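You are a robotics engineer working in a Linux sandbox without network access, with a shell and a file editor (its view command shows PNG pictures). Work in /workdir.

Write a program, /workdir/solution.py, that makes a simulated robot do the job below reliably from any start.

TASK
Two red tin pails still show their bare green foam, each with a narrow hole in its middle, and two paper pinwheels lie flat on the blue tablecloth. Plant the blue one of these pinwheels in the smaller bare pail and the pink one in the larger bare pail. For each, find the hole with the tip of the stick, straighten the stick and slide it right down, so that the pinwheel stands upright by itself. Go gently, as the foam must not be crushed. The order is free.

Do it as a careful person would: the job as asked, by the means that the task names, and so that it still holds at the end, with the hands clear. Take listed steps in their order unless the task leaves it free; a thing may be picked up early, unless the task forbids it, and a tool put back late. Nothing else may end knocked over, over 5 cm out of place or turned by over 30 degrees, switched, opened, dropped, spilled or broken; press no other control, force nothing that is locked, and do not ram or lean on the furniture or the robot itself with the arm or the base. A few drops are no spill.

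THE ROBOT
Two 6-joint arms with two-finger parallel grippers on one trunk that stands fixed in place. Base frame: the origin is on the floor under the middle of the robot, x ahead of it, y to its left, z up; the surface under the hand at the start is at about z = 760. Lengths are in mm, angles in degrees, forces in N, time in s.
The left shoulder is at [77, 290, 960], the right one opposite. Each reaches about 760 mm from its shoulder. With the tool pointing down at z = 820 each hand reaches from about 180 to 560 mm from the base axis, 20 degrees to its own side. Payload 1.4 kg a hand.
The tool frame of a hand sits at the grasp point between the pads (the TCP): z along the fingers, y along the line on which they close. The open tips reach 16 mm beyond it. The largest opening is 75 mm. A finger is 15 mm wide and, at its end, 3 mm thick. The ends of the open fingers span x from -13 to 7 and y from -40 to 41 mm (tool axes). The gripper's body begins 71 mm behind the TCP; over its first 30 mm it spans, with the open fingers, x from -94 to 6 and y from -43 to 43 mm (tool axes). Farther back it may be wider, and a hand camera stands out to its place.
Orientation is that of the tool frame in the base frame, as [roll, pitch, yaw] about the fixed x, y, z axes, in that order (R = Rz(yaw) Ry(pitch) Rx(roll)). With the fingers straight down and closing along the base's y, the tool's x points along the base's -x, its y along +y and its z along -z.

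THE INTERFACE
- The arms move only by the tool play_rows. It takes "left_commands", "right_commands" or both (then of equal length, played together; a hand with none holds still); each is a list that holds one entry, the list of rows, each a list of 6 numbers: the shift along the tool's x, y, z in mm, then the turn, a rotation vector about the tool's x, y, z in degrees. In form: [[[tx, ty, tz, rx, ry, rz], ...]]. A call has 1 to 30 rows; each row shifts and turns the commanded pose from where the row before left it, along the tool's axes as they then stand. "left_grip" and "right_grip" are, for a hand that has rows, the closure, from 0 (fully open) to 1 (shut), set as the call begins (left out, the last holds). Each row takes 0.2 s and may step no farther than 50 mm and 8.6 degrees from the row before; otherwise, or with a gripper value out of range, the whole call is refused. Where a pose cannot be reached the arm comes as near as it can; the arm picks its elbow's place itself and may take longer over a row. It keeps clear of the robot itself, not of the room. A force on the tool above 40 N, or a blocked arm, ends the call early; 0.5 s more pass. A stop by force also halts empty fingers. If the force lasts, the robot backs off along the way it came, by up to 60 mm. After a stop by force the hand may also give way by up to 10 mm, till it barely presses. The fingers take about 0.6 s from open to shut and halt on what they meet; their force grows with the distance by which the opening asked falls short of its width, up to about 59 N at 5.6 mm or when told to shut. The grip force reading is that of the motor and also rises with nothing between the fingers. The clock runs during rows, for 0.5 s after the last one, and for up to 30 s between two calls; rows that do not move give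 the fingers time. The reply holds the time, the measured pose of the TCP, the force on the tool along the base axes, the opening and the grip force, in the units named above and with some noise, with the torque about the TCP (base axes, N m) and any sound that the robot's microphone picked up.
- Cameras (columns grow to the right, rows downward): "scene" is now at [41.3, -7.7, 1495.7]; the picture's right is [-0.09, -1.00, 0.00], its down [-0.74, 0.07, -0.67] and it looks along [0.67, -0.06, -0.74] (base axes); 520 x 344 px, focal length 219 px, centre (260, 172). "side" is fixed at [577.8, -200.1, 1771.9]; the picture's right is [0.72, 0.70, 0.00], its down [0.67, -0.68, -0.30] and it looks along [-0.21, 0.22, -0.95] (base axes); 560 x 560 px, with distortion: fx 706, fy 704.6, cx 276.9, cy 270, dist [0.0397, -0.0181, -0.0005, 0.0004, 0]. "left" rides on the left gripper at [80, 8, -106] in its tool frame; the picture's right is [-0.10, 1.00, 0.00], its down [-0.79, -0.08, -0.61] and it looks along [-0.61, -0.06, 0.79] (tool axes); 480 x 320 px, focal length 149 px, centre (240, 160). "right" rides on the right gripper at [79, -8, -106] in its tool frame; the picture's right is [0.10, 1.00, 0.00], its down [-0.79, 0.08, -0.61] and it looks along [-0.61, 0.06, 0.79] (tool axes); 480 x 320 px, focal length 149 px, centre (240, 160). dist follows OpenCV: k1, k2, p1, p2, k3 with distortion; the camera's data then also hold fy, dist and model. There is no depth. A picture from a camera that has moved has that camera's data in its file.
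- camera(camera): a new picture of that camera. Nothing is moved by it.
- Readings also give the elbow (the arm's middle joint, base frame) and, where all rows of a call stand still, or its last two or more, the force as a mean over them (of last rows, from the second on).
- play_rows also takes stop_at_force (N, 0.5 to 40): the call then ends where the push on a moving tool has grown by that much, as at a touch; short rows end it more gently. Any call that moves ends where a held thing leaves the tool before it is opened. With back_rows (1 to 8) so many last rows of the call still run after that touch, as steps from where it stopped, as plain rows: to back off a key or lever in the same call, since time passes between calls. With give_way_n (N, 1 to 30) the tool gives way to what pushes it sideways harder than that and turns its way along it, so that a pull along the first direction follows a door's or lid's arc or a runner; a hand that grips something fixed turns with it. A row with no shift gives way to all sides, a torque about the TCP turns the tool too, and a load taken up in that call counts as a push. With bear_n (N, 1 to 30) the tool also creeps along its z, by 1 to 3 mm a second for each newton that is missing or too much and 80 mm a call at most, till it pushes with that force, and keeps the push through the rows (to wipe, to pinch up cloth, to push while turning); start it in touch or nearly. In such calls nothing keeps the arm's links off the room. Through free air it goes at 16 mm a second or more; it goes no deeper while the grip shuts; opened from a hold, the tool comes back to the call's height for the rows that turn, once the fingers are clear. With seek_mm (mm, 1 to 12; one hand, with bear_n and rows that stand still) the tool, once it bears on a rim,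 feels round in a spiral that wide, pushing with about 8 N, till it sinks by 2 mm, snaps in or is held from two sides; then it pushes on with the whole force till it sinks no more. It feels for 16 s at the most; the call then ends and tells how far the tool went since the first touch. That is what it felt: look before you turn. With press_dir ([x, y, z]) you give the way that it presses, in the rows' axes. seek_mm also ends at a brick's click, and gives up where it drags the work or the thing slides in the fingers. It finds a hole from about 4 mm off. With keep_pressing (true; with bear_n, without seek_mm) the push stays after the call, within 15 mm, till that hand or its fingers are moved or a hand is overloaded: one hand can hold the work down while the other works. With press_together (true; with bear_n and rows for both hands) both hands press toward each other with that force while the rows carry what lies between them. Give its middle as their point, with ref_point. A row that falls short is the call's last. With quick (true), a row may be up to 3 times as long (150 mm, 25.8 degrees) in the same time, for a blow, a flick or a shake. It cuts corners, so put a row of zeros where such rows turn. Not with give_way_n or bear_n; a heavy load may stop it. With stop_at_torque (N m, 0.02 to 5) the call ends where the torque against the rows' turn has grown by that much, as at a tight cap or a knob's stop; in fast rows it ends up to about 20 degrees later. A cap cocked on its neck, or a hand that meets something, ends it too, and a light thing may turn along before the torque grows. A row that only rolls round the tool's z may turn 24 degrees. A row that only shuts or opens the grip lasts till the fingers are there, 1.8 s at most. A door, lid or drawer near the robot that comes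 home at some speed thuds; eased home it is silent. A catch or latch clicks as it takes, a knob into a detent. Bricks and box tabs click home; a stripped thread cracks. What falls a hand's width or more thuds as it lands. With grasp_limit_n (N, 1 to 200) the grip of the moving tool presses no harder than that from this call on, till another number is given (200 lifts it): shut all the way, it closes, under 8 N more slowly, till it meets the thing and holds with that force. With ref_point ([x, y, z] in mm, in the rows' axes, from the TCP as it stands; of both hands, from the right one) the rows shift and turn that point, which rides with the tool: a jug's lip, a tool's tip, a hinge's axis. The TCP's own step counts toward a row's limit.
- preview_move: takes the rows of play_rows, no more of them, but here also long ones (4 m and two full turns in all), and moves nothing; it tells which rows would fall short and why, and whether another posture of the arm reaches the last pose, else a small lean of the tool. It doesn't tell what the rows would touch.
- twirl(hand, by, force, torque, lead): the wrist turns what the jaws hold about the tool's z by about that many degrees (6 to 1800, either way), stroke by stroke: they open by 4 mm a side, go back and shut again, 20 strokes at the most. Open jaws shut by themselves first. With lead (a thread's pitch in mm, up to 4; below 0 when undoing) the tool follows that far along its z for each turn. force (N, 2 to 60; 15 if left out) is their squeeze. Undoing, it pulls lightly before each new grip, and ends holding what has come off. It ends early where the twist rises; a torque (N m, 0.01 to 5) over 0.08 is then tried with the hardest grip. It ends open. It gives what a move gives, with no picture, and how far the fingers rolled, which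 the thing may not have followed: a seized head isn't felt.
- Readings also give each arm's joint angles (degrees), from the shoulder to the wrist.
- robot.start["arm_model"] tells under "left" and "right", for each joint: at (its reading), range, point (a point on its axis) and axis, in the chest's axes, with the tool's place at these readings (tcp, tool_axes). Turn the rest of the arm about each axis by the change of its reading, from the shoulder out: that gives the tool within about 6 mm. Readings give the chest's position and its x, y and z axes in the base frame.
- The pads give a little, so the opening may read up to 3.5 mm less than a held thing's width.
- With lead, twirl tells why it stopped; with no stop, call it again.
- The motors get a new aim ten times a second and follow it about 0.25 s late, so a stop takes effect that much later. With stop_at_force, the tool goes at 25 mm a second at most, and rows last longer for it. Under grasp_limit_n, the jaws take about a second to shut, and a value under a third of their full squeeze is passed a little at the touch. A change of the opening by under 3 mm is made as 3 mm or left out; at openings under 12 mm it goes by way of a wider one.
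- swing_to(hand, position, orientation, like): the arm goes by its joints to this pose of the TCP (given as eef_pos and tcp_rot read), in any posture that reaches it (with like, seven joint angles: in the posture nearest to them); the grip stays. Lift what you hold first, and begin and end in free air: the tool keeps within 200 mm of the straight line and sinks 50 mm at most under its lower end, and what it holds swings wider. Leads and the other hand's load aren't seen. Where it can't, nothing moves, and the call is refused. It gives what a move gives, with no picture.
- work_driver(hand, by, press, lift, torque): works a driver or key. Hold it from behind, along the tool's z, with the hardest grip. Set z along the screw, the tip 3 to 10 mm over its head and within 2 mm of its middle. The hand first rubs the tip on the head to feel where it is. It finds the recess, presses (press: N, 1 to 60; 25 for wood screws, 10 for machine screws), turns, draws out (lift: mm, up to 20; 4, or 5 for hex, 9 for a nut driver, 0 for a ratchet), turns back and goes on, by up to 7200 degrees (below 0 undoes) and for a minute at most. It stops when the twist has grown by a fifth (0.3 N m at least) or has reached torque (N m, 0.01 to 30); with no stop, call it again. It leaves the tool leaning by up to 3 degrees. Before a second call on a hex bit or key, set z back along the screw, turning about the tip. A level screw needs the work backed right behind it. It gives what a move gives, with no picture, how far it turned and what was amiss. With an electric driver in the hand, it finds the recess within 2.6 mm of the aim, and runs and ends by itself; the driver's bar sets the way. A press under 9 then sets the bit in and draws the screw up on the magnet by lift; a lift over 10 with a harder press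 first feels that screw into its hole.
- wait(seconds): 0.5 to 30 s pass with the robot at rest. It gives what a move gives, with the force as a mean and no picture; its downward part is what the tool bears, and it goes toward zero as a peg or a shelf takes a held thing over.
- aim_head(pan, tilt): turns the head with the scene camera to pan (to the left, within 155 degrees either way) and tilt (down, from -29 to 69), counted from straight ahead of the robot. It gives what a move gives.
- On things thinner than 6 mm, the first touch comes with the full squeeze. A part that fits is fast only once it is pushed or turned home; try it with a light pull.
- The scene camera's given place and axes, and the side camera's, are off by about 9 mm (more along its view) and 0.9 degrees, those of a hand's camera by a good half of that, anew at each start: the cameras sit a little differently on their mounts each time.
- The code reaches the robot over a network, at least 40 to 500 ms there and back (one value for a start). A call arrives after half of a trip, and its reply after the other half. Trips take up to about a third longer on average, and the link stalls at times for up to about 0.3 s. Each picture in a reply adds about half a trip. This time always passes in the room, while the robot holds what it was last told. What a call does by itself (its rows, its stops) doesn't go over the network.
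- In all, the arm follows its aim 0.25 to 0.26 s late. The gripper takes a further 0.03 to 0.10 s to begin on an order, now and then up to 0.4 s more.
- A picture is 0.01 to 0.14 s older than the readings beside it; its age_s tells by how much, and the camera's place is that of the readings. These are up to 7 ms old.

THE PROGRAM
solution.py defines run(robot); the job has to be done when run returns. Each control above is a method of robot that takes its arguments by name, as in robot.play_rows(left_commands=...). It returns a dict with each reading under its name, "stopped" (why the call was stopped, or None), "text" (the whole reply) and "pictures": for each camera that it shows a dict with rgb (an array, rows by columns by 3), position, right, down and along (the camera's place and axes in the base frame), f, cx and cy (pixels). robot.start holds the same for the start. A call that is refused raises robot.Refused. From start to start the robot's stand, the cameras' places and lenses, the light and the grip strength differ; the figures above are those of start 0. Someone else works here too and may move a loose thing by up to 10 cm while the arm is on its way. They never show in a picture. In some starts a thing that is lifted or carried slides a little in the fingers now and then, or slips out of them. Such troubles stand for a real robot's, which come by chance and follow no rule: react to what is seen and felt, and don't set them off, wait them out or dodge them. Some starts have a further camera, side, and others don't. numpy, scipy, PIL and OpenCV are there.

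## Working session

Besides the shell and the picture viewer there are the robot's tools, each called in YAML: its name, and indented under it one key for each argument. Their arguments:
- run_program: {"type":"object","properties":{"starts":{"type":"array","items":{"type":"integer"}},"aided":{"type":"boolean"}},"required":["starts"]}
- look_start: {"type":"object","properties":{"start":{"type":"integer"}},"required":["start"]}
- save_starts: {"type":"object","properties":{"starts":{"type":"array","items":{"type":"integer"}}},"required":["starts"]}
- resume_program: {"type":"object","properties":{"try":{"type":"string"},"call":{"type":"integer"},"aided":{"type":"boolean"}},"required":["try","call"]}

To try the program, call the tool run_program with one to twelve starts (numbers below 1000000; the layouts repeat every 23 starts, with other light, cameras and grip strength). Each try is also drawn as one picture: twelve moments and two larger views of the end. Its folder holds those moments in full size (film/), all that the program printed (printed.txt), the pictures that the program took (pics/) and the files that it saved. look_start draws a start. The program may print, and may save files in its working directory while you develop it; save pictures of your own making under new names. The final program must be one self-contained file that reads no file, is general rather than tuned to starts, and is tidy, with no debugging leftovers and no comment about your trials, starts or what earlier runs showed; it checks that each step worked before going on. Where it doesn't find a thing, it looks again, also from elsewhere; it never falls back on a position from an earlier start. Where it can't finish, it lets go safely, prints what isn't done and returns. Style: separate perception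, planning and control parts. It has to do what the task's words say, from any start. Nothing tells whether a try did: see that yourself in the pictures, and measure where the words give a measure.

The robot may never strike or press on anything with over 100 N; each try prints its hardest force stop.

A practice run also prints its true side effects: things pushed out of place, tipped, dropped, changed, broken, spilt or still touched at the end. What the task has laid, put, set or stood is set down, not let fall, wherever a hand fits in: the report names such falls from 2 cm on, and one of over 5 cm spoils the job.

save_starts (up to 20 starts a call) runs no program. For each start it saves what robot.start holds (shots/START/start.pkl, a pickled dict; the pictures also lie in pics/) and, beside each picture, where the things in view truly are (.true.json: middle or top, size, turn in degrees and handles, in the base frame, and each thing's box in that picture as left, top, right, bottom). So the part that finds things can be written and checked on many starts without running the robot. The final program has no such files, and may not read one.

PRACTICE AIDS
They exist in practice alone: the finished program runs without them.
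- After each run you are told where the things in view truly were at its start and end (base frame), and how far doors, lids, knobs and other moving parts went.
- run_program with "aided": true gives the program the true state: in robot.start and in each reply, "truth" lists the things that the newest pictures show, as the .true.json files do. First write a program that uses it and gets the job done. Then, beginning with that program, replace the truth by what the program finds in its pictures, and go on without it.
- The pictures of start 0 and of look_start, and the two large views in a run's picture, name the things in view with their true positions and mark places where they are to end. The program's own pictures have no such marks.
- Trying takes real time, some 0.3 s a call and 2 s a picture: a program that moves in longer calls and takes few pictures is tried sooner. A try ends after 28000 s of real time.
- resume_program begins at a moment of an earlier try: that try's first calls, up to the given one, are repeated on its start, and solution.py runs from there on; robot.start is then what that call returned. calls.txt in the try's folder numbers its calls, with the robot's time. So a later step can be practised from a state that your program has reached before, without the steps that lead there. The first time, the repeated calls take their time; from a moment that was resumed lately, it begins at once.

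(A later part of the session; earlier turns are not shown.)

```bash
cd /workdir && wc -l src/*.py && cat src/p0_common.py && cat src/p1_perception.py
```

```text
  153 src/p0_common.py
  455 src/p1_perception.py
   74 src/p2a_chain.py
  322 src/p2b_planning.py
  149 src/p3a_arm.py
  308 src/p3b_job.py
 1461 total
"""Plant two paper pinwheels in the foam of two tin pails.

For each pinwheel: find it with the head camera, pick it up by the stick, carry it upright to its
pail, steer the tip into the hole while the cameras of both hands watch, slide it down and let go.
The arms' readings are only roughly true, so all fine work is measured against the foam itself.

Parts: shared geometry, perception, planning, control.  Lengths are in mm, angles in radians.
"""
from dataclasses import dataclass
from itertools import product

import cv2
import numpy as np
from scipy import ndimage
from scipy.optimize import least_squares
from scipy.spatial.distance import cdist
from scipy.spatial.transform import Rotation

# ======================================================================================
# Shared geometry and the sizes of the things
# ======================================================================================

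UP = np.array([0.0, 0.0, 1.0])
DEG = np.pi / 180
TABLE = 760.0           # height of the tablecloth
WORK_RADIUS = 950.0     # about the base, beyond which nothing is looked for
STICK_RADIUS = 4.0
HOLE_RADIUS = 4.5
HUB_INSET = 15.0        # from the stick's top end to the hub
VANE_OFFSET = 26.0      # from the stick's axis to the middle of the vanes
LYING_SLOPE = 10.2 * DEG  # of the stick of a pinwheel that lies on its vanes


@dataclass(frozen=True)
class PailKind:
    name: str
    foam_radius: float
    foam_height: float
    rim_radius: float
    rim_height: float
    foot_radius: float
    hole_depth: float


@dataclass(frozen=True)
class PinwheelKind:
    name: str
    length: float
    vane_radius: float
    grip_at: float      # how far from its tip the stick is taken
    pail: PailKind


SMALL = PailKind("smaller pail", 66.0, 95.0, 81.0, 126.0, 58.0, 70.0)
LARGE = PailKind("larger pail", 89.5, 112.0, 107.0, 143.0, 76.0, 87.0)
PINK = PinwheelKind("pink pinwheel", 310.0, 130.0, 117.0, LARGE)
BLUE = PinwheelKind("blue pinwheel", 290.0, 115.0, 110.0, SMALL)


@dataclass
class Stick:
    """A pinwheel's pose: its tip, the way from the tip to the hub, and the way the vanes face."""
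    kind: PinwheelKind
    tip: np.ndarray
    axis: np.ndarray
    facing: np.ndarray

    def at(self, along):
        return self.tip + np.multiply.outer(along, self.axis)

    @property
    def grip(self):
        return self.at(self.kind.grip_at)

    def moved(self, shift, turn=np.eye(3)):
        return Stick(self.kind, turn @ self.tip + shift, turn @ self.axis, turn @ self.facing)


@dataclass
class Pose:
    p: np.ndarray
    R: np.ndarray

    def shifted(self, by):
        return Pose(self.p + by, self.R)

    def turned(self, rotvec, about):
        turn = rotation(rotvec)
        return Pose(about + turn @ (self.p - about), turn @ self.R)

    def carry(self, stick):
        """A stick given in this pose's axes, in the outer ones."""
        return stick.moved(self.p, self.R)

    def inverse(self):
        return Pose(-self.p @ self.R, self.R.T)

    def error_to(self, other):
        return np.r_[other.p - self.p, rotvec_of(other.R @ self.R.T)]

    def plus(self, twist):
        return Pose(self.p + twist[:3], rotation(twist[3:]) @ self.R)


def norm(v):
    return np.linalg.norm(v, axis=-1)


def dot(a, b):
    return np.sum(a * b, axis=-1)


def unit(v):
    v = np.asarray(v, float)
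    return v / np.maximum(norm(v), 1e-12)[..., None]


def across(v, axis):
    """The part of v at right angles to a unit axis."""
    return v - dot(v, axis)[..., None] * axis


def heading(azimuth):
    return np.stack([np.cos(azimuth), np.sin(azimuth), np.zeros_like(azimuth)], axis=-1)


def rotation(rotvec):
    return Rotation.from_rotvec(rotvec).as_matrix()


def rotvec_of(R):
    return Rotation.from_matrix(R).as_rotvec()


def apply(R, v):
    return np.einsum("...ij,...j->...i", R, v)


def frame(z, x):
    """Axes with the given z, and x as near to the given one as can be."""
    z = unit(z)
    x = unit(across(np.asarray(x, float), z))
    return np.stack([x, np.cross(z, x), z], axis=-1)


def angle_about(axis, a, b):
    return np.arctan2(dot(axis, np.cross(a, b)), dot(a, b) - dot(a, axis) * dot(b, axis))


def angle_between(a, b):
    return np.arccos(np.clip(dot(unit(a), unit(b)), -1, 1))


# ======================================================================================
# Perception
# ======================================================================================

class View:
    """One picture with its camera's place and axes (columns: right, down, along)."""

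    def __init__(self, rgb, p, R, focal, centre):
        self.rgb, self.p, self.R, self.focal, self.centre = rgb, p, R, focal, centre
        self.size = np.array(rgb.shape[1::-1])

    @classmethod
    def of(cls, picture):
        return cls(np.asarray(picture["rgb"], np.float32), np.array(picture["position"], float),
                   frame(picture["along"], picture["right"]), float(picture["f"]),
                   np.array([picture["cx"], picture["cy"]]) - 0.5)

    def placed(self, p, R):
        return View(self.rgb, p, R, self.focal, self.centre)

    def depth(self, points):
        return (points - self.p) @ self.R[:, 2]

    def project(self, points):
        local = (points - self.p) @ self.R
        return self.centre + self.focal * local[..., :2] / np.maximum(local[..., 2:], 1.0)

    def rays(self, pixels):
        flat = (np.asarray(pixels, float) - self.centre) / self.focal
        return np.concatenate([flat, np.ones_like(flat[..., :1])], axis=-1) @ self.R.T

    def on_level(self, pixels, height):
        rays = self.rays(pixels)
        return self.p + rays * (height - self.p[2]) / np.minimum(rays[..., 2:], -0.02)

    def shows(self, pixels, margin=0.0):
        return np.all((pixels >= margin) & (pixels <= self.size - 1 - margin), axis=-1)

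    def beyond_circle(self, pixels, centre, radius):
        """By how many pixels each pixel lies outside the picture of a level circle."""
        steps = np.array([[0, 0], [0.1, 0], [0, 0.1]])[:, None]
        reach = norm(self.on_level(pixels + steps, centre[2]) - centre)
        return 0.1 * (reach[0] - radius) / (np.hypot(*(reach[1:] - reach[0])) + 1e-9)


def blur(image, sigma):
    return cv2.GaussianBlur(image, (0, 0), sigma)


def sample(image, pixels, order=1):
    if image.ndim == 3:
        return np.stack([sample(image[..., c], pixels, order) for c in range(3)], axis=-1)
    return ndimage.map_coordinates(image, [pixels[..., 1], pixels[..., 0]], order=order,
                                   mode="nearest")


def peak(values, positions):
    """Where each row of values is greatest, to a fraction of the step between positions."""
    i = np.clip(values.argmax(axis=1), 1, values.shape[1] - 2)
    a, b, c = (values[np.arange(len(values)), i + k] for k in (-1, 0, 1))
    shift = np.clip(0.5 * (a - c) / np.minimum(a - 2 * b + c, -1e-9), -1, 1)
    return positions[i] + shift * (positions[1] - positions[0])


def is_red(rgb):
    return (rgb[..., 0] > 1.4 * rgb[..., 1] + 1) & (rgb[..., 0] > 1.4 * rgb[..., 2])


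def is_cloth(rgb):
    return (rgb[..., 2] > 2.2 * rgb[..., 0]) & (rgb[..., 2] > 1.15 * rgb[..., 1])


# ---------------------------------------------------------------------------- pails

@dataclass
class Foam:
    """A foam's mouth as one view shows it; the view is turned so that the foam lies level."""
    view: View
    mouth: np.ndarray
    hole_seen: bool
    misfit: float

    def local_view(self):
        """The view, placed relative to the mouth."""
        return self.view.placed(self.view.p - self.mouth, self.view.R)


def foam_outlines(view):
    """For each green patch, the points of its edge where it borders on the red of a pail."""
    smooth = blur(view.rgb, 1.0)
    red, green, blue = np.moveaxis(smooth, 2, 0)
    mask = green - np.maximum(red, blue) > 0.1 * green + 1.5
    labels, _ = ndimage.label(ndimage.binary_opening(mask, iterations=2))
    contrast = blur(view.rgb[..., 1] - 0.3 * view.rgb[..., 0], 0.6)
    steps = np.arange(-3, 3.6, 0.25)
    outlines = []
    for label in np.flatnonzero(np.bincount(labels.ravel()) > 120):
        if label == 0:
            continue
        patch = ndimage.binary_fill_holes(labels == label).astype(np.uint8)
        contours, _ = cv2.findContours(patch, cv2.RETR_EXTERNAL, cv2.CHAIN_APPROX_NONE)
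        edge = max(contours, key=len)[:, 0].astype(float)
        soft = blur(patch.astype(np.float32), 2.5)
        out = -unit(np.stack([sample(slope, edge) for slope in np.gradient(soft)[::-1]], axis=1))
        keep = view.shows(edge, 3) & is_red(sample(smooth, edge + 3.5 * out))
        if keep.sum() < 25:
            continue
        edge, out = edge[keep], out[keep]
        profile = sample(contrast, edge[:, None] + steps[:, None] * out[:, None], order=3)
        outlines.append(edge + peak(-np.gradient(profile, axis=1), steps)[:, None] * out)
    return outlines


def fit_foam(view, kind, outline, hole=None, lean_doubt=5 * DEG, height_doubt=20.0):
    """Fit the foam's round top, part hidden by the pail's rim, to its outline and its hole."""
    height = TABLE + kind.foam_height
    weight = np.sqrt(min(1.0, 40 / len(outline))) / 0.25

    def unpack(x):
        return view.placed(view.p, rotation([x[3], x[4], 0]) @ view.R), x[:3]

    def outline_misfit(x):
        level, mouth = unpack(x)
        rim = mouth + [x[5], x[6], kind.rim_height - kind.foam_height - 2]
        return np.maximum(level.beyond_circle(outline, mouth, kind.foam_radius),
                          level.beyond_circle(outline, rim, kind.rim_radius - 4))

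    def misfit(x):
        level, mouth = unpack(x)
        edge = outline_misfit(x)
        parts = [weight * edge / (1 + (edge / 0.7) ** 2) ** 0.25,
                 [(x[2] - height) / height_doubt], x[3:5] / lean_doubt, x[5:] / 3]
        if hole is not None:
            parts.append((level.project(mouth) - hole) / 0.1)
        return np.concatenate(parts)

    middle = view.on_level(outline.mean(axis=0), height)
    toward = unit(across(view.p - middle, UP))
    fits = [least_squares(misfit, np.r_[middle + shift * kind.foam_radius * toward, np.zeros(4)],
                          x_scale=[1, 1, 1, 0.01, 0.01, 1, 1], max_nfev=40) for shift in (0, 0.7)]
    best = min(fits, key=lambda fit: fit.cost).x
    return Foam(*unpack(best), hole is not None, np.percentile(np.abs(outline_misfit(best)), 75))


def find_hole(foam):
    """The middle of the dark spot in the foam, if enough of it is in sight."""
    view = foam.view
    expected = view.project(foam.mouth)
    scale = view.focal / view.depth(foam.mouth)
    reach = int(1.6 * HOLE_RADIUS * scale + 3)
    search = reach + int(8 * scale)
    grid = np.moveaxis(np.mgrid[-search:search + 1, -search:search + 1], 0, -1)[..., ::-1]
    pixels = grid + np.round(expected)
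    inside = view.shows(pixels)
    if inside.mean() < 0.3:
        return None
    rgb = sample(view.rgb, pixels)
    soft = blur(rgb, 0.8)
    level = np.median(soft[inside], axis=0)
    pale = soft[..., 0] + soft[..., 2] > 1.35 * (level[0] + level[2]) + 6
    valid = inside & ~ndimage.binary_dilation(pale, iterations=2)
    dark = np.where(valid, blur(rgb[..., 1], max(0.8, 1.5 * scale)), np.inf)
    darkest = pixels[np.unravel_index(dark.argmin(), dark.shape)]
    near = valid & (norm(pixels - darkest) <= reach)
    if near.sum() < 20:
        return None
    points, green = pixels[near], rgb[near][:, 1] / max(level[1], 1.0)

    def cover(x, where):
        centre = view.on_level(x[:2], foam.mouth[2])
        return 0.5 - 0.5 * np.tanh(view.beyond_circle(where, centre, HOLE_RADIUS) / x[2])

    def misfit(x):
        return (x[4] + (points - darkest) @ x[5:]) * (1 - x[3] * cover(x, points)) - green

    fit = least_squares(misfit, np.r_[darkest + 0.05, 1.2, 0.8, 1, 0, 0], max_nfev=30,
                        bounds=([-np.inf] * 2 + [0.5, 0] + [-np.inf] * 3,
                                [np.inf] * 2 + [2.5, 1.2] + [np.inf] * 3)).x
    whole = cover(fit, pixels.reshape(-1, 2)).sum()
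    if fit[3] < 0.45 or cover(fit, points).sum() < 0.55 * whole:
        return None
    return fit[:2]


def survey_pails(view):
    """The mouth of each bare pail in a picture from afar."""
    found = {}
    for outline, kind in product(foam_outlines(view), (SMALL, LARGE)):
        if view.rays(outline.mean(axis=0))[2] > -0.3:
            continue
        foam = fit_foam(view, kind, outline, lean_doubt=0.1 * DEG, height_doubt=1.0)
        off_level = abs(foam.mouth[2] - TABLE - kind.foam_height)
        if foam.misfit < 1.2 and off_level < 12 and len(outline) > 50:
            if kind not in found or foam.misfit < found[kind].misfit:
                found[kind] = foam
    return {kind: foam.mouth for kind, foam in found.items()}


def locate_foam(view, kind, expected, within=140.0):
    """The foam of the pail near an expected place, seen from close by."""
    def distance(outline):
        return angle_between(view.rays(outline.mean(axis=0)), expected - view.p)

    for outline in sorted(foam_outlines(view), key=distance)[:2]:
        if view.rays(outline.mean(axis=0))[2] > -0.1:
            continue
        foam = fit_foam(view, kind, outline)
        hole = find_hole(foam)
        if hole is not None:
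            exact = fit_foam(view, kind, outline, hole)
            if exact.misfit < foam.misfit + 0.3:
                foam = exact
        if foam.misfit < 1.0 and norm(foam.mouth - expected) < within:
            return foam
    return None


# ---------------------------------------------------------------------------- sticks

@dataclass
class Trace:
    """A stick in a picture: two pixels on its axis, the first at its visible lower end."""
    ends: np.ndarray
    tip_seen: bool
    cover: float        # share of the expected length that stands out clearly

    def plane(self, view):
        return unit(np.cross(*view.rays(self.ends)))


def plainness(rgb):
    """From 0 to 1, how well each pixel could be the white of a stick, lit or shaded."""
    rgb = blur(rgb, 0.4)
    low, high, mean = rgb.min(axis=2), rgb.max(axis=2) + 1, rgb.mean(axis=2)
    neutral = 2 - 12 * np.abs(rgb[..., 1] - mean) / (mean + 5)
    pale = (low / high - 0.25) / 0.15
    light = np.percentile(low, 90)
    lit = (low - 0.05 * light) / 8
    thin = 6 * cv2.morphologyEx(low, cv2.MORPH_TOPHAT, np.ones((5, 5))) / light - 0.5
    return np.clip(np.maximum(np.minimum(np.minimum(neutral, pale), lit), thin), 0, 1)


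def telling(step, tint):
    """A step in colour with its change of brightness played down, as shade makes one too."""
    return 0.05 * step + 0.95 * across(step, tint)


class Strip:
    """The band of a picture in which a stick is expected, by rows along it and offsets across."""

    def __init__(self, view, pixels, depths, on_cloth):
        self.on_cloth = on_cloth        # if so, a stick is paler than what lies on both its sides
        self.view, self.origin, self.way = view, pixels[0], unit(pixels[-1] - pixels[0])
        self.side = np.array([-self.way[1], self.way[0]])
        self.marks = norm(pixels - self.origin)
        self.rows = np.arange(0, self.marks[-1])
        self.share = self.rows / self.rows[-1] - 0.5
        self.scale = np.interp(self.rows, self.marks, view.focal / depths)
        slant = (self.origin - view.centre) @ self.side / view.focal
        self.half = STICK_RADIUS * self.scale * np.hypot(1, slant)
        self.white = blur(view.rgb.min(axis=2), 0.5)
        self.plain = plainness(view.rgb)

    def pixels(self, rows, offsets):
        return self.origin + rows[..., None] * self.way + offsets[..., None] * self.side

    def read(self, image, offsets):
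        return sample(image, self.pixels(self.rows, offsets))

    def votes(self, offsets):
        """How much, from 0 to 1, each row looks like a stick at these offsets."""
        if self.on_cloth:
            beside = [self.read(self.white, offsets + sign * (self.half + 2)) for sign in (-1, 1)]
            white = self.read(self.white, offsets)
            paler = np.clip((white - np.maximum(*beside)) / (0.4 * white + 5), 0, 1)
            return paler * self.read(self.plain, offsets)
        votes = 0.0
        for sign in (-1, 1):
            inside, outside = (offsets + sign * np.maximum(self.half + k, 0) for k in (-1.5, 1.5))
            inner = self.read(self.view.rgb, inside)
            step = self.read(self.view.rgb, outside) - inner
            contrast = np.sqrt(dot(telling(step, unit(inner)), step)) / (0.06 * norm(inner) + 12)
            votes = votes + np.minimum(contrast, 1) * self.read(self.plain, inside) / 2
        return votes * self.read(self.plain, offsets)

    def best_line(self, doubt):
        """Offsets of the straight line that gathers the most votes."""
        reach = doubt * self.scale.max() + 2
        offsets = np.arange(-reach, reach, 0.5)
        votes = self.votes(offsets[:, None] + 0 * self.rows) ** 2
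        best, line = -1.0, None
        for slope in np.arange(-1, 1.001, 1 / len(self.rows)) * min(0.35 * self.rows[-1], 2 * reach):
            moved = np.arange(len(offsets))[:, None] + np.round(2 * slope * self.share).astype(int)
            score = np.take_along_axis(votes, np.clip(moved, 0, len(offsets) - 1), 0).sum(axis=1)
            if score.max() > best:
                best, line = score.max(), offsets[score.argmax()] + slope * self.share
        return line

    def centred(self, line, used):
        """Move a line till both edges of the stick are equally far from it."""
        def colour(offsets):
            return sum(self.read(self.view.rgb, offsets + k) for k in (-0.5, 0.5))[..., used, :] / 2

        signs = np.array([[-1.0], [1.0]])
        terms = np.stack(np.broadcast_arrays(1.0, self.share[used], signs), axis=-1).reshape(-1, 3)
        tint, widen = unit(colour(line) + 1e-3), 0.0
        for _ in range(10):
            edge = line + signs * (self.half + widen)
            inner = colour(edge - signs * np.minimum(self.half, 2.2))
            step = ndimage.uniform_filter1d(colour(edge + 2.7 * signs) - inner, 3, axis=1)
            contrast = dot(telling(step, tint), step) + 1
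            outside = np.clip(dot(telling(step, tint), colour(edge) - inner) / contrast, -0.2, 1.2)
            shift = (2.4 * signs * (0.5 - outside)).ravel()
            weight = np.minimum(contrast.ravel(), 600) / 600 / (1 + (shift / 0.6) ** 2)
            fit = np.linalg.solve(terms.T * weight @ terms + np.diag([0.1, 0.02, 2.0]),
                                  terms.T * weight @ shift - [0, 0, 2.0 * widen])
            line, widen = line + fit[0] + fit[1] * self.share, widen + fit[2]
        return line

    def end_near(self, line, row):
        """The row, to a fraction, at which the pale line begins."""
        rows = row + np.arange(-4, 3.1, 0.25)
        offsets = np.polyval(np.polyfit(self.rows, line, 1), rows)[:, None]
        pixels = self.pixels(rows[:, None], offsets + np.array([-0.3, 0, 0.3]) * self.half[row])
        return peak(np.gradient(sample(self.white, pixels, 3).mean(axis=1))[None], rows)[0]


def trace_stick(view, stick, length, doubt, on_cloth=False):
    """Find the lowest part of a stick within some mm of where it is expected."""
    stations = np.arange(-doubt - 12, length, 1.0)
    points = stick.at(stations)
    pixels, depths = view.project(points), view.depth(points)
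    keep = (depths > 30) & view.shows(pixels, 0.5)
    if keep.sum() < 25 or norm(pixels[keep][-1] - pixels[keep][0]) < 15:
        return None
    strip = Strip(view, pixels[keep], depths[keep], on_cloth)
    line = strip.best_line(doubt)
    votes = strip.votes(line)
    first = int(np.cumsum((votes - 0.3)[::-1])[::-1].argmax())
    good = (votes > 0.4) & (strip.rows > first + strip.half)
    if good.sum() < 10:
        return None
    line = strip.centred(line, good)
    rows = np.array([strip.end_near(line, first), strip.rows[good][-1]])
    ends = strip.pixels(rows, np.polyval(np.polyfit(strip.rows, line, 1), rows))
    expected = np.sum(np.interp(strip.rows, strip.marks, stations[keep]) > 0)
    return Trace(ends, bool(first >= 2 and view.shows(ends[0], 2.5)), good.sum() / max(expected, 1))


def stick_at_rest(view, kind, ends, slope=LYING_SLOPE):
    """The stick with its tip on the cloth and a given slope that a line in a picture shows."""
    tip = view.on_level(ends[0], TABLE + STICK_RADIUS)
    far = view.on_level(ends[1], tip[2])
    for _ in range(6):
        far = view.on_level(ends[1], tip[2] + np.tan(slope) * norm((far - tip)[:2]))
    axis = unit(far - tip)
    return Stick(kind, tip, axis, unit(across(-UP, axis)))


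def likeness(view, smooth, stick, white):
    """How well a picture bears out a pinwheel: paper of its colour round the hub, cloth beyond."""
    sideways = np.cross(stick.axis, stick.facing)
    angles = np.r_[-140:141:20] * DEG
    ring = np.outer(np.cos(angles), stick.axis) + np.outer(np.sin(angles), sideways)
    hub = stick.at(stick.kind.length - HUB_INSET) + 0.6 * VANE_OFFSET * stick.facing
    pixels = view.project(hub + np.concatenate([24 * ring, 42 * ring]))
    red, green, blue = (sample(smooth, pixels) / white).T
    if stick.kind is PINK:
        paper = (red > 1.1 * green) & (red > 1.05 * blue) & (red < 2.4 * green)
    else:
        paper = (blue > 1.03 * red) & (blue < 2.4 * red) & (green > red)
    paper = np.mean(paper & (green > 0.15) & view.shows(pixels))
    beyond = sample(smooth, view.project(hub + 1.15 * stick.kind.vane_radius * ring))
    return paper + 0.4 * np.mean(is_cloth(beyond) | is_red(beyond))


def survey_pinwheels(view):
    """Each loose pinwheel in a picture from afar: a thin white line on the cloth, with vanes."""
    white = view.rgb.min(axis=2)
    width = 2 * int(10 * view.focal / (view.p[2] - TABLE)) + 1
    ground = cv2.morphologyEx(white, cv2.MORPH_OPEN, np.ones((max(width, 5),) * 2))
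    thin = (white - ground > 0.5 * white) & (white - ground > 0.25 * np.percentile(white, 90))
    smooth = blur(view.rgb, 0.8)
    lines = cv2.HoughLinesP(thin.astype(np.uint8), 1, DEG, 12, minLineLength=14, maxLineGap=2)
    found = {}
    for line in [] if lines is None else lines.reshape(-1, 2, 2).astype(float):
        way = unit(line[1] - line[0])
        on_line = line[0] + np.outer(np.linspace(0, 1, 12), line[1] - line[0])
        beside = sample(smooth, on_line + np.outer([-width, width], [-way[1], way[0]])[:, None])
        too_far = norm(view.on_level(line, TABLE)[:, :2]).max() > WORK_RADIUS
        if too_far or np.mean(is_cloth(beside) | is_red(beside)) < 0.5:
            continue
        tint = unit(np.median(sample(view.rgb, on_line), axis=0)) * 400
        for ends in (line, line[::-1]):
            trace = Trace(ends, False, 0.0)
            for _ in range(2):
                if trace:
                    rough = stick_at_rest(view, PINK, trace.ends)
                    trace = trace_stick(view, rough.moved(-60 * rough.axis), 220, 10, on_cloth=True)
            for kind in (PINK, BLUE) if trace else ():
                stick = stick_at_rest(view, kind, trace.ends)
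                score = 0.3 * trace.cover + max(
                    likeness(view, smooth, stick.moved(-hidden * stick.axis), tint) - 0.003 * hidden
                    for hidden in (0, 20, 40))
                if score > max(0.9, found.get(kind, (0,))[0]):
                    found[kind] = (score, stick)
    return {kind: stick for kind, (_, stick) in found.items()}


def stick_in_hand(view, expected, turn_doubt):
    """The held stick, in the tool's axes, from a view placed in those; None if it isn't seen.

    One view can't tell sliding from turning between the fingers; the doubt says which is likelier.
    """
    trace = trace_stick(view, expected, norm(expected.tip) - 25, doubt=20)
    if trace is None or trace.cover < 0.2:
        return None
    if not trace.tip_seen:
        return expected
    grip = expected.at(-expected.tip @ expected.axis)
    ends = view.p + np.outer(np.arange(90, 240, 0.5), unit(view.rays(trace.ends[0])))
    axes = unit(grip - ends)
    tips = ends + 0.6 * STICK_RADIUS * axes
    slid = norm(grip - tips) - norm(grip - expected.tip)
    best = np.argmin(np.hypot(slid / 5, angle_between(axes, expected.axis) / turn_doubt))
    return Stick(expected.kind, tips[best], axes[best], unit(across(expected.facing, axes[best])))


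def stands_in_hole(view, kind):
    """Whether a view, placed relative to a mouth, shows a stick that rises upright out of it."""
    trace = trace_stick(view, Stick(kind, np.zeros(3), UP, heading(0.0)), length=70, doubt=12)
    if trace is None or trace.cover < 0.5:
        return False
    plane = trace.plane(view)
    return abs(plane @ view.p) < 8 and abs(plane[2]) < np.sin(6 * DEG)


def crossing(views, traces, expected):
    """The stick in which the planes seen by two views cross."""
    normals = [trace.plane(view) for view, trace in zip(views, traces)]
    axis = unit(np.cross(*normals))
    axis *= np.sign(axis @ expected.axis)
    point = np.linalg.solve(np.array(normals + [axis]),
                            [normals[0] @ views[0].p, normals[1] @ views[1].p, 0.0])
    tip = point + axis * ((expected.tip - point) @ axis)
    for view, trace in zip(views, traces):
        if trace.tip_seen:
            ray = unit(view.rays(trace.ends[0]))
            level = across(ray, axis)
            end = view.p + ray * ((point - view.p) @ level) / (level @ level)
            tip = point + axis * ((end - point) @ axis + STICK_RADIUS * abs(ray @ axis) / norm(level))
            break
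    return Stick(expected.kind, tip, axis, unit(across(expected.facing, axis)))
```

```bash
cd /workdir && cat src/p3b_job.py
```

```text
class Job:
    """The steps of the job, each with its check, and what is done when one doesn't work out."""

    def __init__(self, robot):
        self.robot = robot
        self.arms = {side: Arm(robot, side) for side in ("left", "right")}
        self.table = Table()
        self.to_do = [PINK, BLUE]
        self.former = None      # how the held pinwheel lay

    def other(self, arm):
        return self.arms["left" if arm.side == "right" else "right"]

    def holder(self):
        return next((arm for arm in self.arms.values() if arm.load), None)

    # ------------------------------------------------------------------------ getting about

    def travel(self, arm, q):
        route = plan_route(arm.chain, self.table, arm.q, q, arm.gap, arm.load,
                           [self.other(arm).balls()])
        if route is None:
            raise Trouble(f"the {arm.side} arm has no clear way")
        arm.follow(route)

    def park(self):
        """Take the empty hands out of the way."""
        for arm in self.arms.values():
            pose = rest_pose(arm.chain)
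            if not arm.load and norm(arm.told.p - pose.p) > 20:
                self.travel(arm, arm.joints(pose))

    def loose(self):
        """The pinwheels that are neither planted nor held."""
        holder = self.holder()
        return [kind for kind in self.to_do if not (holder and holder.load.kind is kind)]

    def survey(self):
        """Find the pails and the loose pinwheels with the head, turning it till all are seen."""
        mouths, lying = {}, {}
        for pan, tilt in ((0, 55), (20, 62), (-20, 62), (0, 42), (45, 55), (-45, 55)):
            self.robot.aim_head(pan=pan, tilt=tilt)
            view = View.of(self.robot.camera(camera="scene")["pictures"]["scene"])
            seen = survey_pails(view)
            for kind in self.loose():
                mouth = seen.get(kind.pail)
                if mouth is not None and stands_in_hole(view.placed(view.p - mouth, view.R), kind):
                    foot = mouth - kind.pail.hole_depth * UP
                    self.table.planted.setdefault(kind, Stick(kind, foot, UP, heading(0.0)))
                    self.to_do.remove(kind)
            mouths = {**seen, **mouths}
            if not all(kind in lying for kind in self.loose()):
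                lying = {**survey_pinwheels(view), **lying}
            if set(self.loose()) <= set(lying) and all(kind.pail in mouths for kind in self.to_do):
                break
        self.table.update(mouths, {kind: lying[kind] for kind in self.loose() if kind in lying})
        note('survey', {k.name: m for k, m in mouths.items()}, {k.name: (s.tip, s.axis) for k, s in lying.items()})  #DEV

    # ------------------------------------------------------------------------ picking up

    def find_stick(self, arm, expected, doubt, hidden=0.0):
        """A lying stick, whose tip may be some way beyond where it is expected."""
        view = arm.look()
        trace = trace_stick(view, expected.moved(-hidden * expected.axis), 130 + hidden, doubt,
                            on_cloth=True)
        if trace is None or not trace.tip_seen or trace.cover < 0.35:
            raise Trouble(f"the {expected.kind.name} isn't where it was")
        seen = stick_at_rest(view, expected.kind, trace.ends)
        off = seen.grip - expected.grip
        note('stick', seen.tip - expected.tip, trace.cover)  #DEV
        if norm(across(off, expected.axis)) > doubt or abs(off @ expected.axis) > doubt + hidden:
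            raise Trouble(f"the {expected.kind.name} has moved")
        return seen

    def choose_grasp(self, arms, lying):
        grasp = plan_grasp({arm.side: arm.chain for arm in arms}, self.table, lying)
        if grasp is None:
            raise Trouble(f"there is no room to take the {lying.kind.name}")
        note('grasp', grasp)  #DEV
        return grasp

    def pick(self, kind):
        lying = self.table.lying[kind]
        grasp = self.choose_grasp(self.arms.values(), lying)
        arm, level = self.arms[grasp.side], unit(across(lying.axis, UP))
        arm.grip(APPROACH_GAP)
        self.travel(arm, arm.joints(grasp.pose(lying, 180).shifted(-55 * level)))
        stick = self.find_stick(arm, lying, doubt=65, hidden=40)
        unseen = (lying.tip - stick.tip) @ level
        if unseen > 25:
            lying = lying.moved(-unseen * level)
            grasp = self.choose_grasp([arm], lying)
        arm.settle(grasp.pose(stick, 75), within=2.5)
        for back, doubt in ((35, 25), (16, 15)):
            stick = self.find_stick(arm, stick, doubt)
            arm.settle(grasp.pose(stick, back), within=2.5)
        arm.touch_down(grasp.pose(stick, -7))
        arm.grip(0)
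        note('shut', arm.gap, arm.pose.inverse().carry(stick).grip)  #DEV
        load = stick_in_hand(arm.look_in_hand(), grasp.pose(stick).inverse().carry(stick), 2 * DEG)
        if load is None or not EMPTY_GAP < arm.gap < 10:
            arm.grip(APPROACH_GAP)
            raise Trouble(f"the fingers missed the {kind.name}")
        arm.load, self.former = load, lying
        note('LOAD', held(arm))  #DEV
        del self.table.lying[kind]
        planned = grasp.pose(lying)
        for pose in plan_lift(arm.chain, self.table, planned, load):
            arm.move(Pose(pose.p - planned.p + stick.grip, arm.told.R), speed=8)
            self.check_load(arm)
        return arm

    def check_load(self, arm):
        """See how the stick now lies in the fingers."""
        if arm.gap < EMPTY_GAP:
            raise Trouble(f"the {arm.load.kind.name} has left the fingers")
        load = stick_in_hand(arm.look_in_hand(), arm.load, 12 * DEG)
        if load is None: note('TROUBLE load not seen')  #DEV
        arm.load = load or arm.load
        note('LOAD', held(arm))  #DEV

    def set_down(self, holder):
        """Lay the held pinwheel on the cloth again."""
        pose = plan_set_down(holder.chain, self.table, holder.load, self.former)
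        if pose is None:
            raise Trouble(f"there is no room to lay the {holder.load.kind.name} down")
        self.travel(holder, holder.joints(pose.shifted(150 * UP)))
        holder.settle(pose.shifted(35 * UP), within=4)
        self.table.lying[holder.load.kind] = pose.carry(holder.load)
        holder.load = None
        holder.touch_down(pose.shifted(-10 * UP))
        holder.grip(APPROACH_GAP)
        self.back_off()

    # ------------------------------------------------------------------------ planting

    def find_foam(self, arm, pail):
        foam = locate_foam(arm.look(), pail, self.table.mouths[pail])
        if foam is None:
            raise Trouble(f"the {arm.side} hand doesn't see the {pail.name}")
        return foam

    def sight(self, holder, watched=True, doubt=15):
        """The held stick relative to the mouth of its hole, seen from one hand or from both."""
        if holder.gap < EMPTY_GAP:
            raise Trouble(f"the {holder.load.kind.name} has left the fingers")
        pail = holder.load.kind.pail
        own = self.find_foam(holder, pail).local_view()
        tool = holder.tool_of(own)
        stick = tool.carry(holder.load)
        if watched:
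            views = [own, self.find_foam(self.other(holder), pail).local_view()]
            length = min(80, (tool.p - stick.tip) @ stick.axis - 15)
            traces = [trace_stick(view, stick, length, doubt) for view in views]
            if None in traces:
                raise Trouble("the stick is out of sight")
            guess = stick  #DEV
            stick = crossing(views, traces, stick)
            holder.load = tool.inverse().carry(stick)
            note('two', stick.tip - guess.tip, [round(t.cover, 2) for t in traces], [t.tip_seen for t in traces], held(holder))  #DEV
            if norm(stick.tip[:2]) > 40:
                raise Trouble(f"the {pail.name} has moved")
        note('sight', stick.tip, stick.axis[:2] / DEG, truth(stick.kind))  #DEV
        return Sighting(stick, holder.pose, holder.point(holder.pose) - stick.tip)

    def check_hold(self, holder):
        kind = holder.load.kind
        if depth_in_reach(holder.chain, holder.load) < kind.pail.hole_depth - LAST_DROP:
            raise Misheld(f"the {kind.name} has slid in the fingers")

    def bring(self, holder):
        """Carry the stick upright to just over its hole, and set the other hand to watch."""
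        pail, watcher, table = holder.load.kind.pail, self.other(holder), self.table
        for _ in range(3):
            self.check_hold(holder)
            plan = plan_planting(holder.chain, watcher.chain, table, holder.load)
            if plan is None:
                raise Misheld(f"there is no room at the {pail.name}")
            pose = stage_pose(holder.load, table.mouths[pail], plan.yaw, STAGES[0])
            self.travel(holder, holder.joints(pose))
            self.check_load(holder)
            shift = across(self.find_foam(holder, pail).mouth - table.mouths[pail], UP)
            table.mouths[pail] = table.mouths[pail] + shift
            note('foam', shift, plan.yaw / DEG, holder.q / DEG)  #DEV
            if norm(shift) < 12:
                break
        watcher.grip(0)
        self.travel(watcher, plan.watch)
        for short, above in STAGES[1:]:
            seen = self.sight(holder, watched=False)
            holder.settle(seen.aim(above * UP - short * heading(plan.yaw)), within=4)

    def feel_for_hole(self, holder, mouth):
        """Let the tip come down on the foam and slide a little; True if it sinks in."""
        out, lag = holder.chain.outward(holder.pose), holder.lag()
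        for _ in range(12):
            holder.play([holder.told.shifted(-2.2 * UP)])
            tip = holder.point(holder.pose) - mouth
            note('press', np.array([tip @ out, tip @ np.cross(UP, out), tip[2]]), 'lag', holder.lag(), holder.force)  #DEV
            if tip[2] < -6 or tip @ out > 3.5 or holder.lag() > lag + GENTLE_LAG:
                break
        note('ENTER', tip[2] < -4.5, np.array([tip @ out, tip @ np.cross(UP, out), tip[2]]))  #DEV
        return tip[2] < -4.5

    def find_hole(self, holder):
        """Put the tip of the leaning stick into the hole; gives the last sighting."""
        seen = self.sight(holder, doubt=30)
        for short, aside in ENTRY_AIMS:
            self.check_hold(holder)
            out = holder.chain.outward(holder.pose)
            target = aside * np.cross(UP, out) - short * out
            leaning = entry_axis(holder.chain, seen)
            note("lean", leaning / DEG)  #DEV
            holder.settle(seen.aim(target + RUN_IN * UP, leaning), within=3, speed=5)
            for above in (22, 8):
                holder.creep(seen.aim(target + above * UP, leaning), step=-3)
                seen = self.sight(holder)
            holder.creep(seen.aim(target + 1.5 * UP, leaning), step=-3)
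            if self.feel_for_hole(holder, seen.mouth):
                return seen
            holder.move(holder.told.shifted(RUN_IN * UP), speed=5)
            seen = self.sight(holder)
        raise Trouble("the tip doesn't find the hole")

    def slide_down(self, holder, seen):
        """Straighten the stick while it goes down the hole."""
        kind = holder.load.kind
        hole = across(holder.point(holder.pose) - seen.mouth, UP)
        reach = depth_in_reach(holder.chain, holder.load)
        holder.creep(seen.aim(hole - reach * UP), step=-3.5, turn_gain=0.3)
        depth = seen.mouth[2] - holder.point(holder.pose)[2]
        self.other(holder).look(); note('SLIDE', reach, depth, holder.lag(), holder.force, truth(kind))  #DEV
        if depth < kind.pail.hole_depth - LAST_DROP - 2:
            holder.creep(seen.aim(hole + 15 * UP), step=5, turn_gain=0.3)
            raise Misheld(f"the {kind.name} doesn't go right down")

    def release(self, holder):
        kind, facing = holder.load.kind, unit(across(holder.pose.carry(holder.load).facing, UP))
        holder.grip(26)
        holder.load = None
        holder.move(clear_of_stick(holder.told), speed=8)
        foot = self.table.mouths[kind.pail] - kind.pail.hole_depth * UP
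        self.table.planted[kind] = Stick(kind, foot, UP, facing)
        stands = stands_in_hole(self.find_foam(self.other(holder), kind.pail).local_view(), kind)
        note('DONE', kind.name, stands, truth(kind))  #DEV
        if not stands:
            raise Trouble(f"the {kind.name} isn't seen to stand")
        self.to_do.remove(kind)

    # ------------------------------------------------------------------------ the whole job

    def back_off(self):
        """Raise the hands, and what they hold, over the pails' rims."""
        for arm in self.arms.values():
            if arm.gap < EMPTY_GAP:
                arm.load = None
            upright = arm.load and arm.told.carry(arm.load).axis[2] > 0.7
            rise = TABLE + (195 if upright else 250) - (arm.point(arm.told) if upright else arm.told.p)[2]
            if rise > 20:
                way = UP if arm.load or arm.told.R[2, 2] > -0.7 else -arm.told.R[:, 2]
                arm.move(arm.told.shifted(min(rise, 140) * way), speed=8)

    def plant_next(self):
        holder = self.holder()
        self.park()
        self.survey()
        if not self.to_do:
            return
        if not holder:
            ready = [kind for kind in self.table.lying if kind.pail in self.table.mouths]
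            if not ready:
                raise Trouble("no loose pinwheel with a bare pail is in sight")
            self.to_do.sort(key=lambda kind: kind is ready[0])     # the other one has the next turn
            holder = self.pick(ready[0])
        self.bring(holder)
        self.slide_down(holder, self.find_hole(holder))
        self.release(holder)

    def attempt(self, step, *arguments):
        """Do a step; gives what went wrong, if anything did."""
        try:
            step(*arguments)
        except (Trouble, self.robot.Refused, ValueError) as trouble:
            note('TROUBLE', trouble if isinstance(trouble, Trouble) else traceback.format_exc()[-600:])  #DEV
            return trouble
        return None

    def work(self):
        setbacks = 0            # with the present hold
        for _ in range(12):
            trouble = self.attempt(self.plant_next)
            if not self.to_do:
                break
            if trouble:
                self.attempt(self.back_off)
            setbacks = setbacks + 1 if self.holder() else 0
            if self.holder() and (isinstance(trouble, Misheld) or setbacks > 2):
                self.attempt(self.park)
                self.attempt(self.set_down, self.holder())
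        if self.holder():
            self.attempt(self.set_down, self.holder())
        self.attempt(self.park)
        for kind in self.to_do:
            print(f"Not done: the {kind.name} isn't known to stand in the {kind.pail.name}: {trouble}.")


def run(robot):
    Job(robot).work()
```

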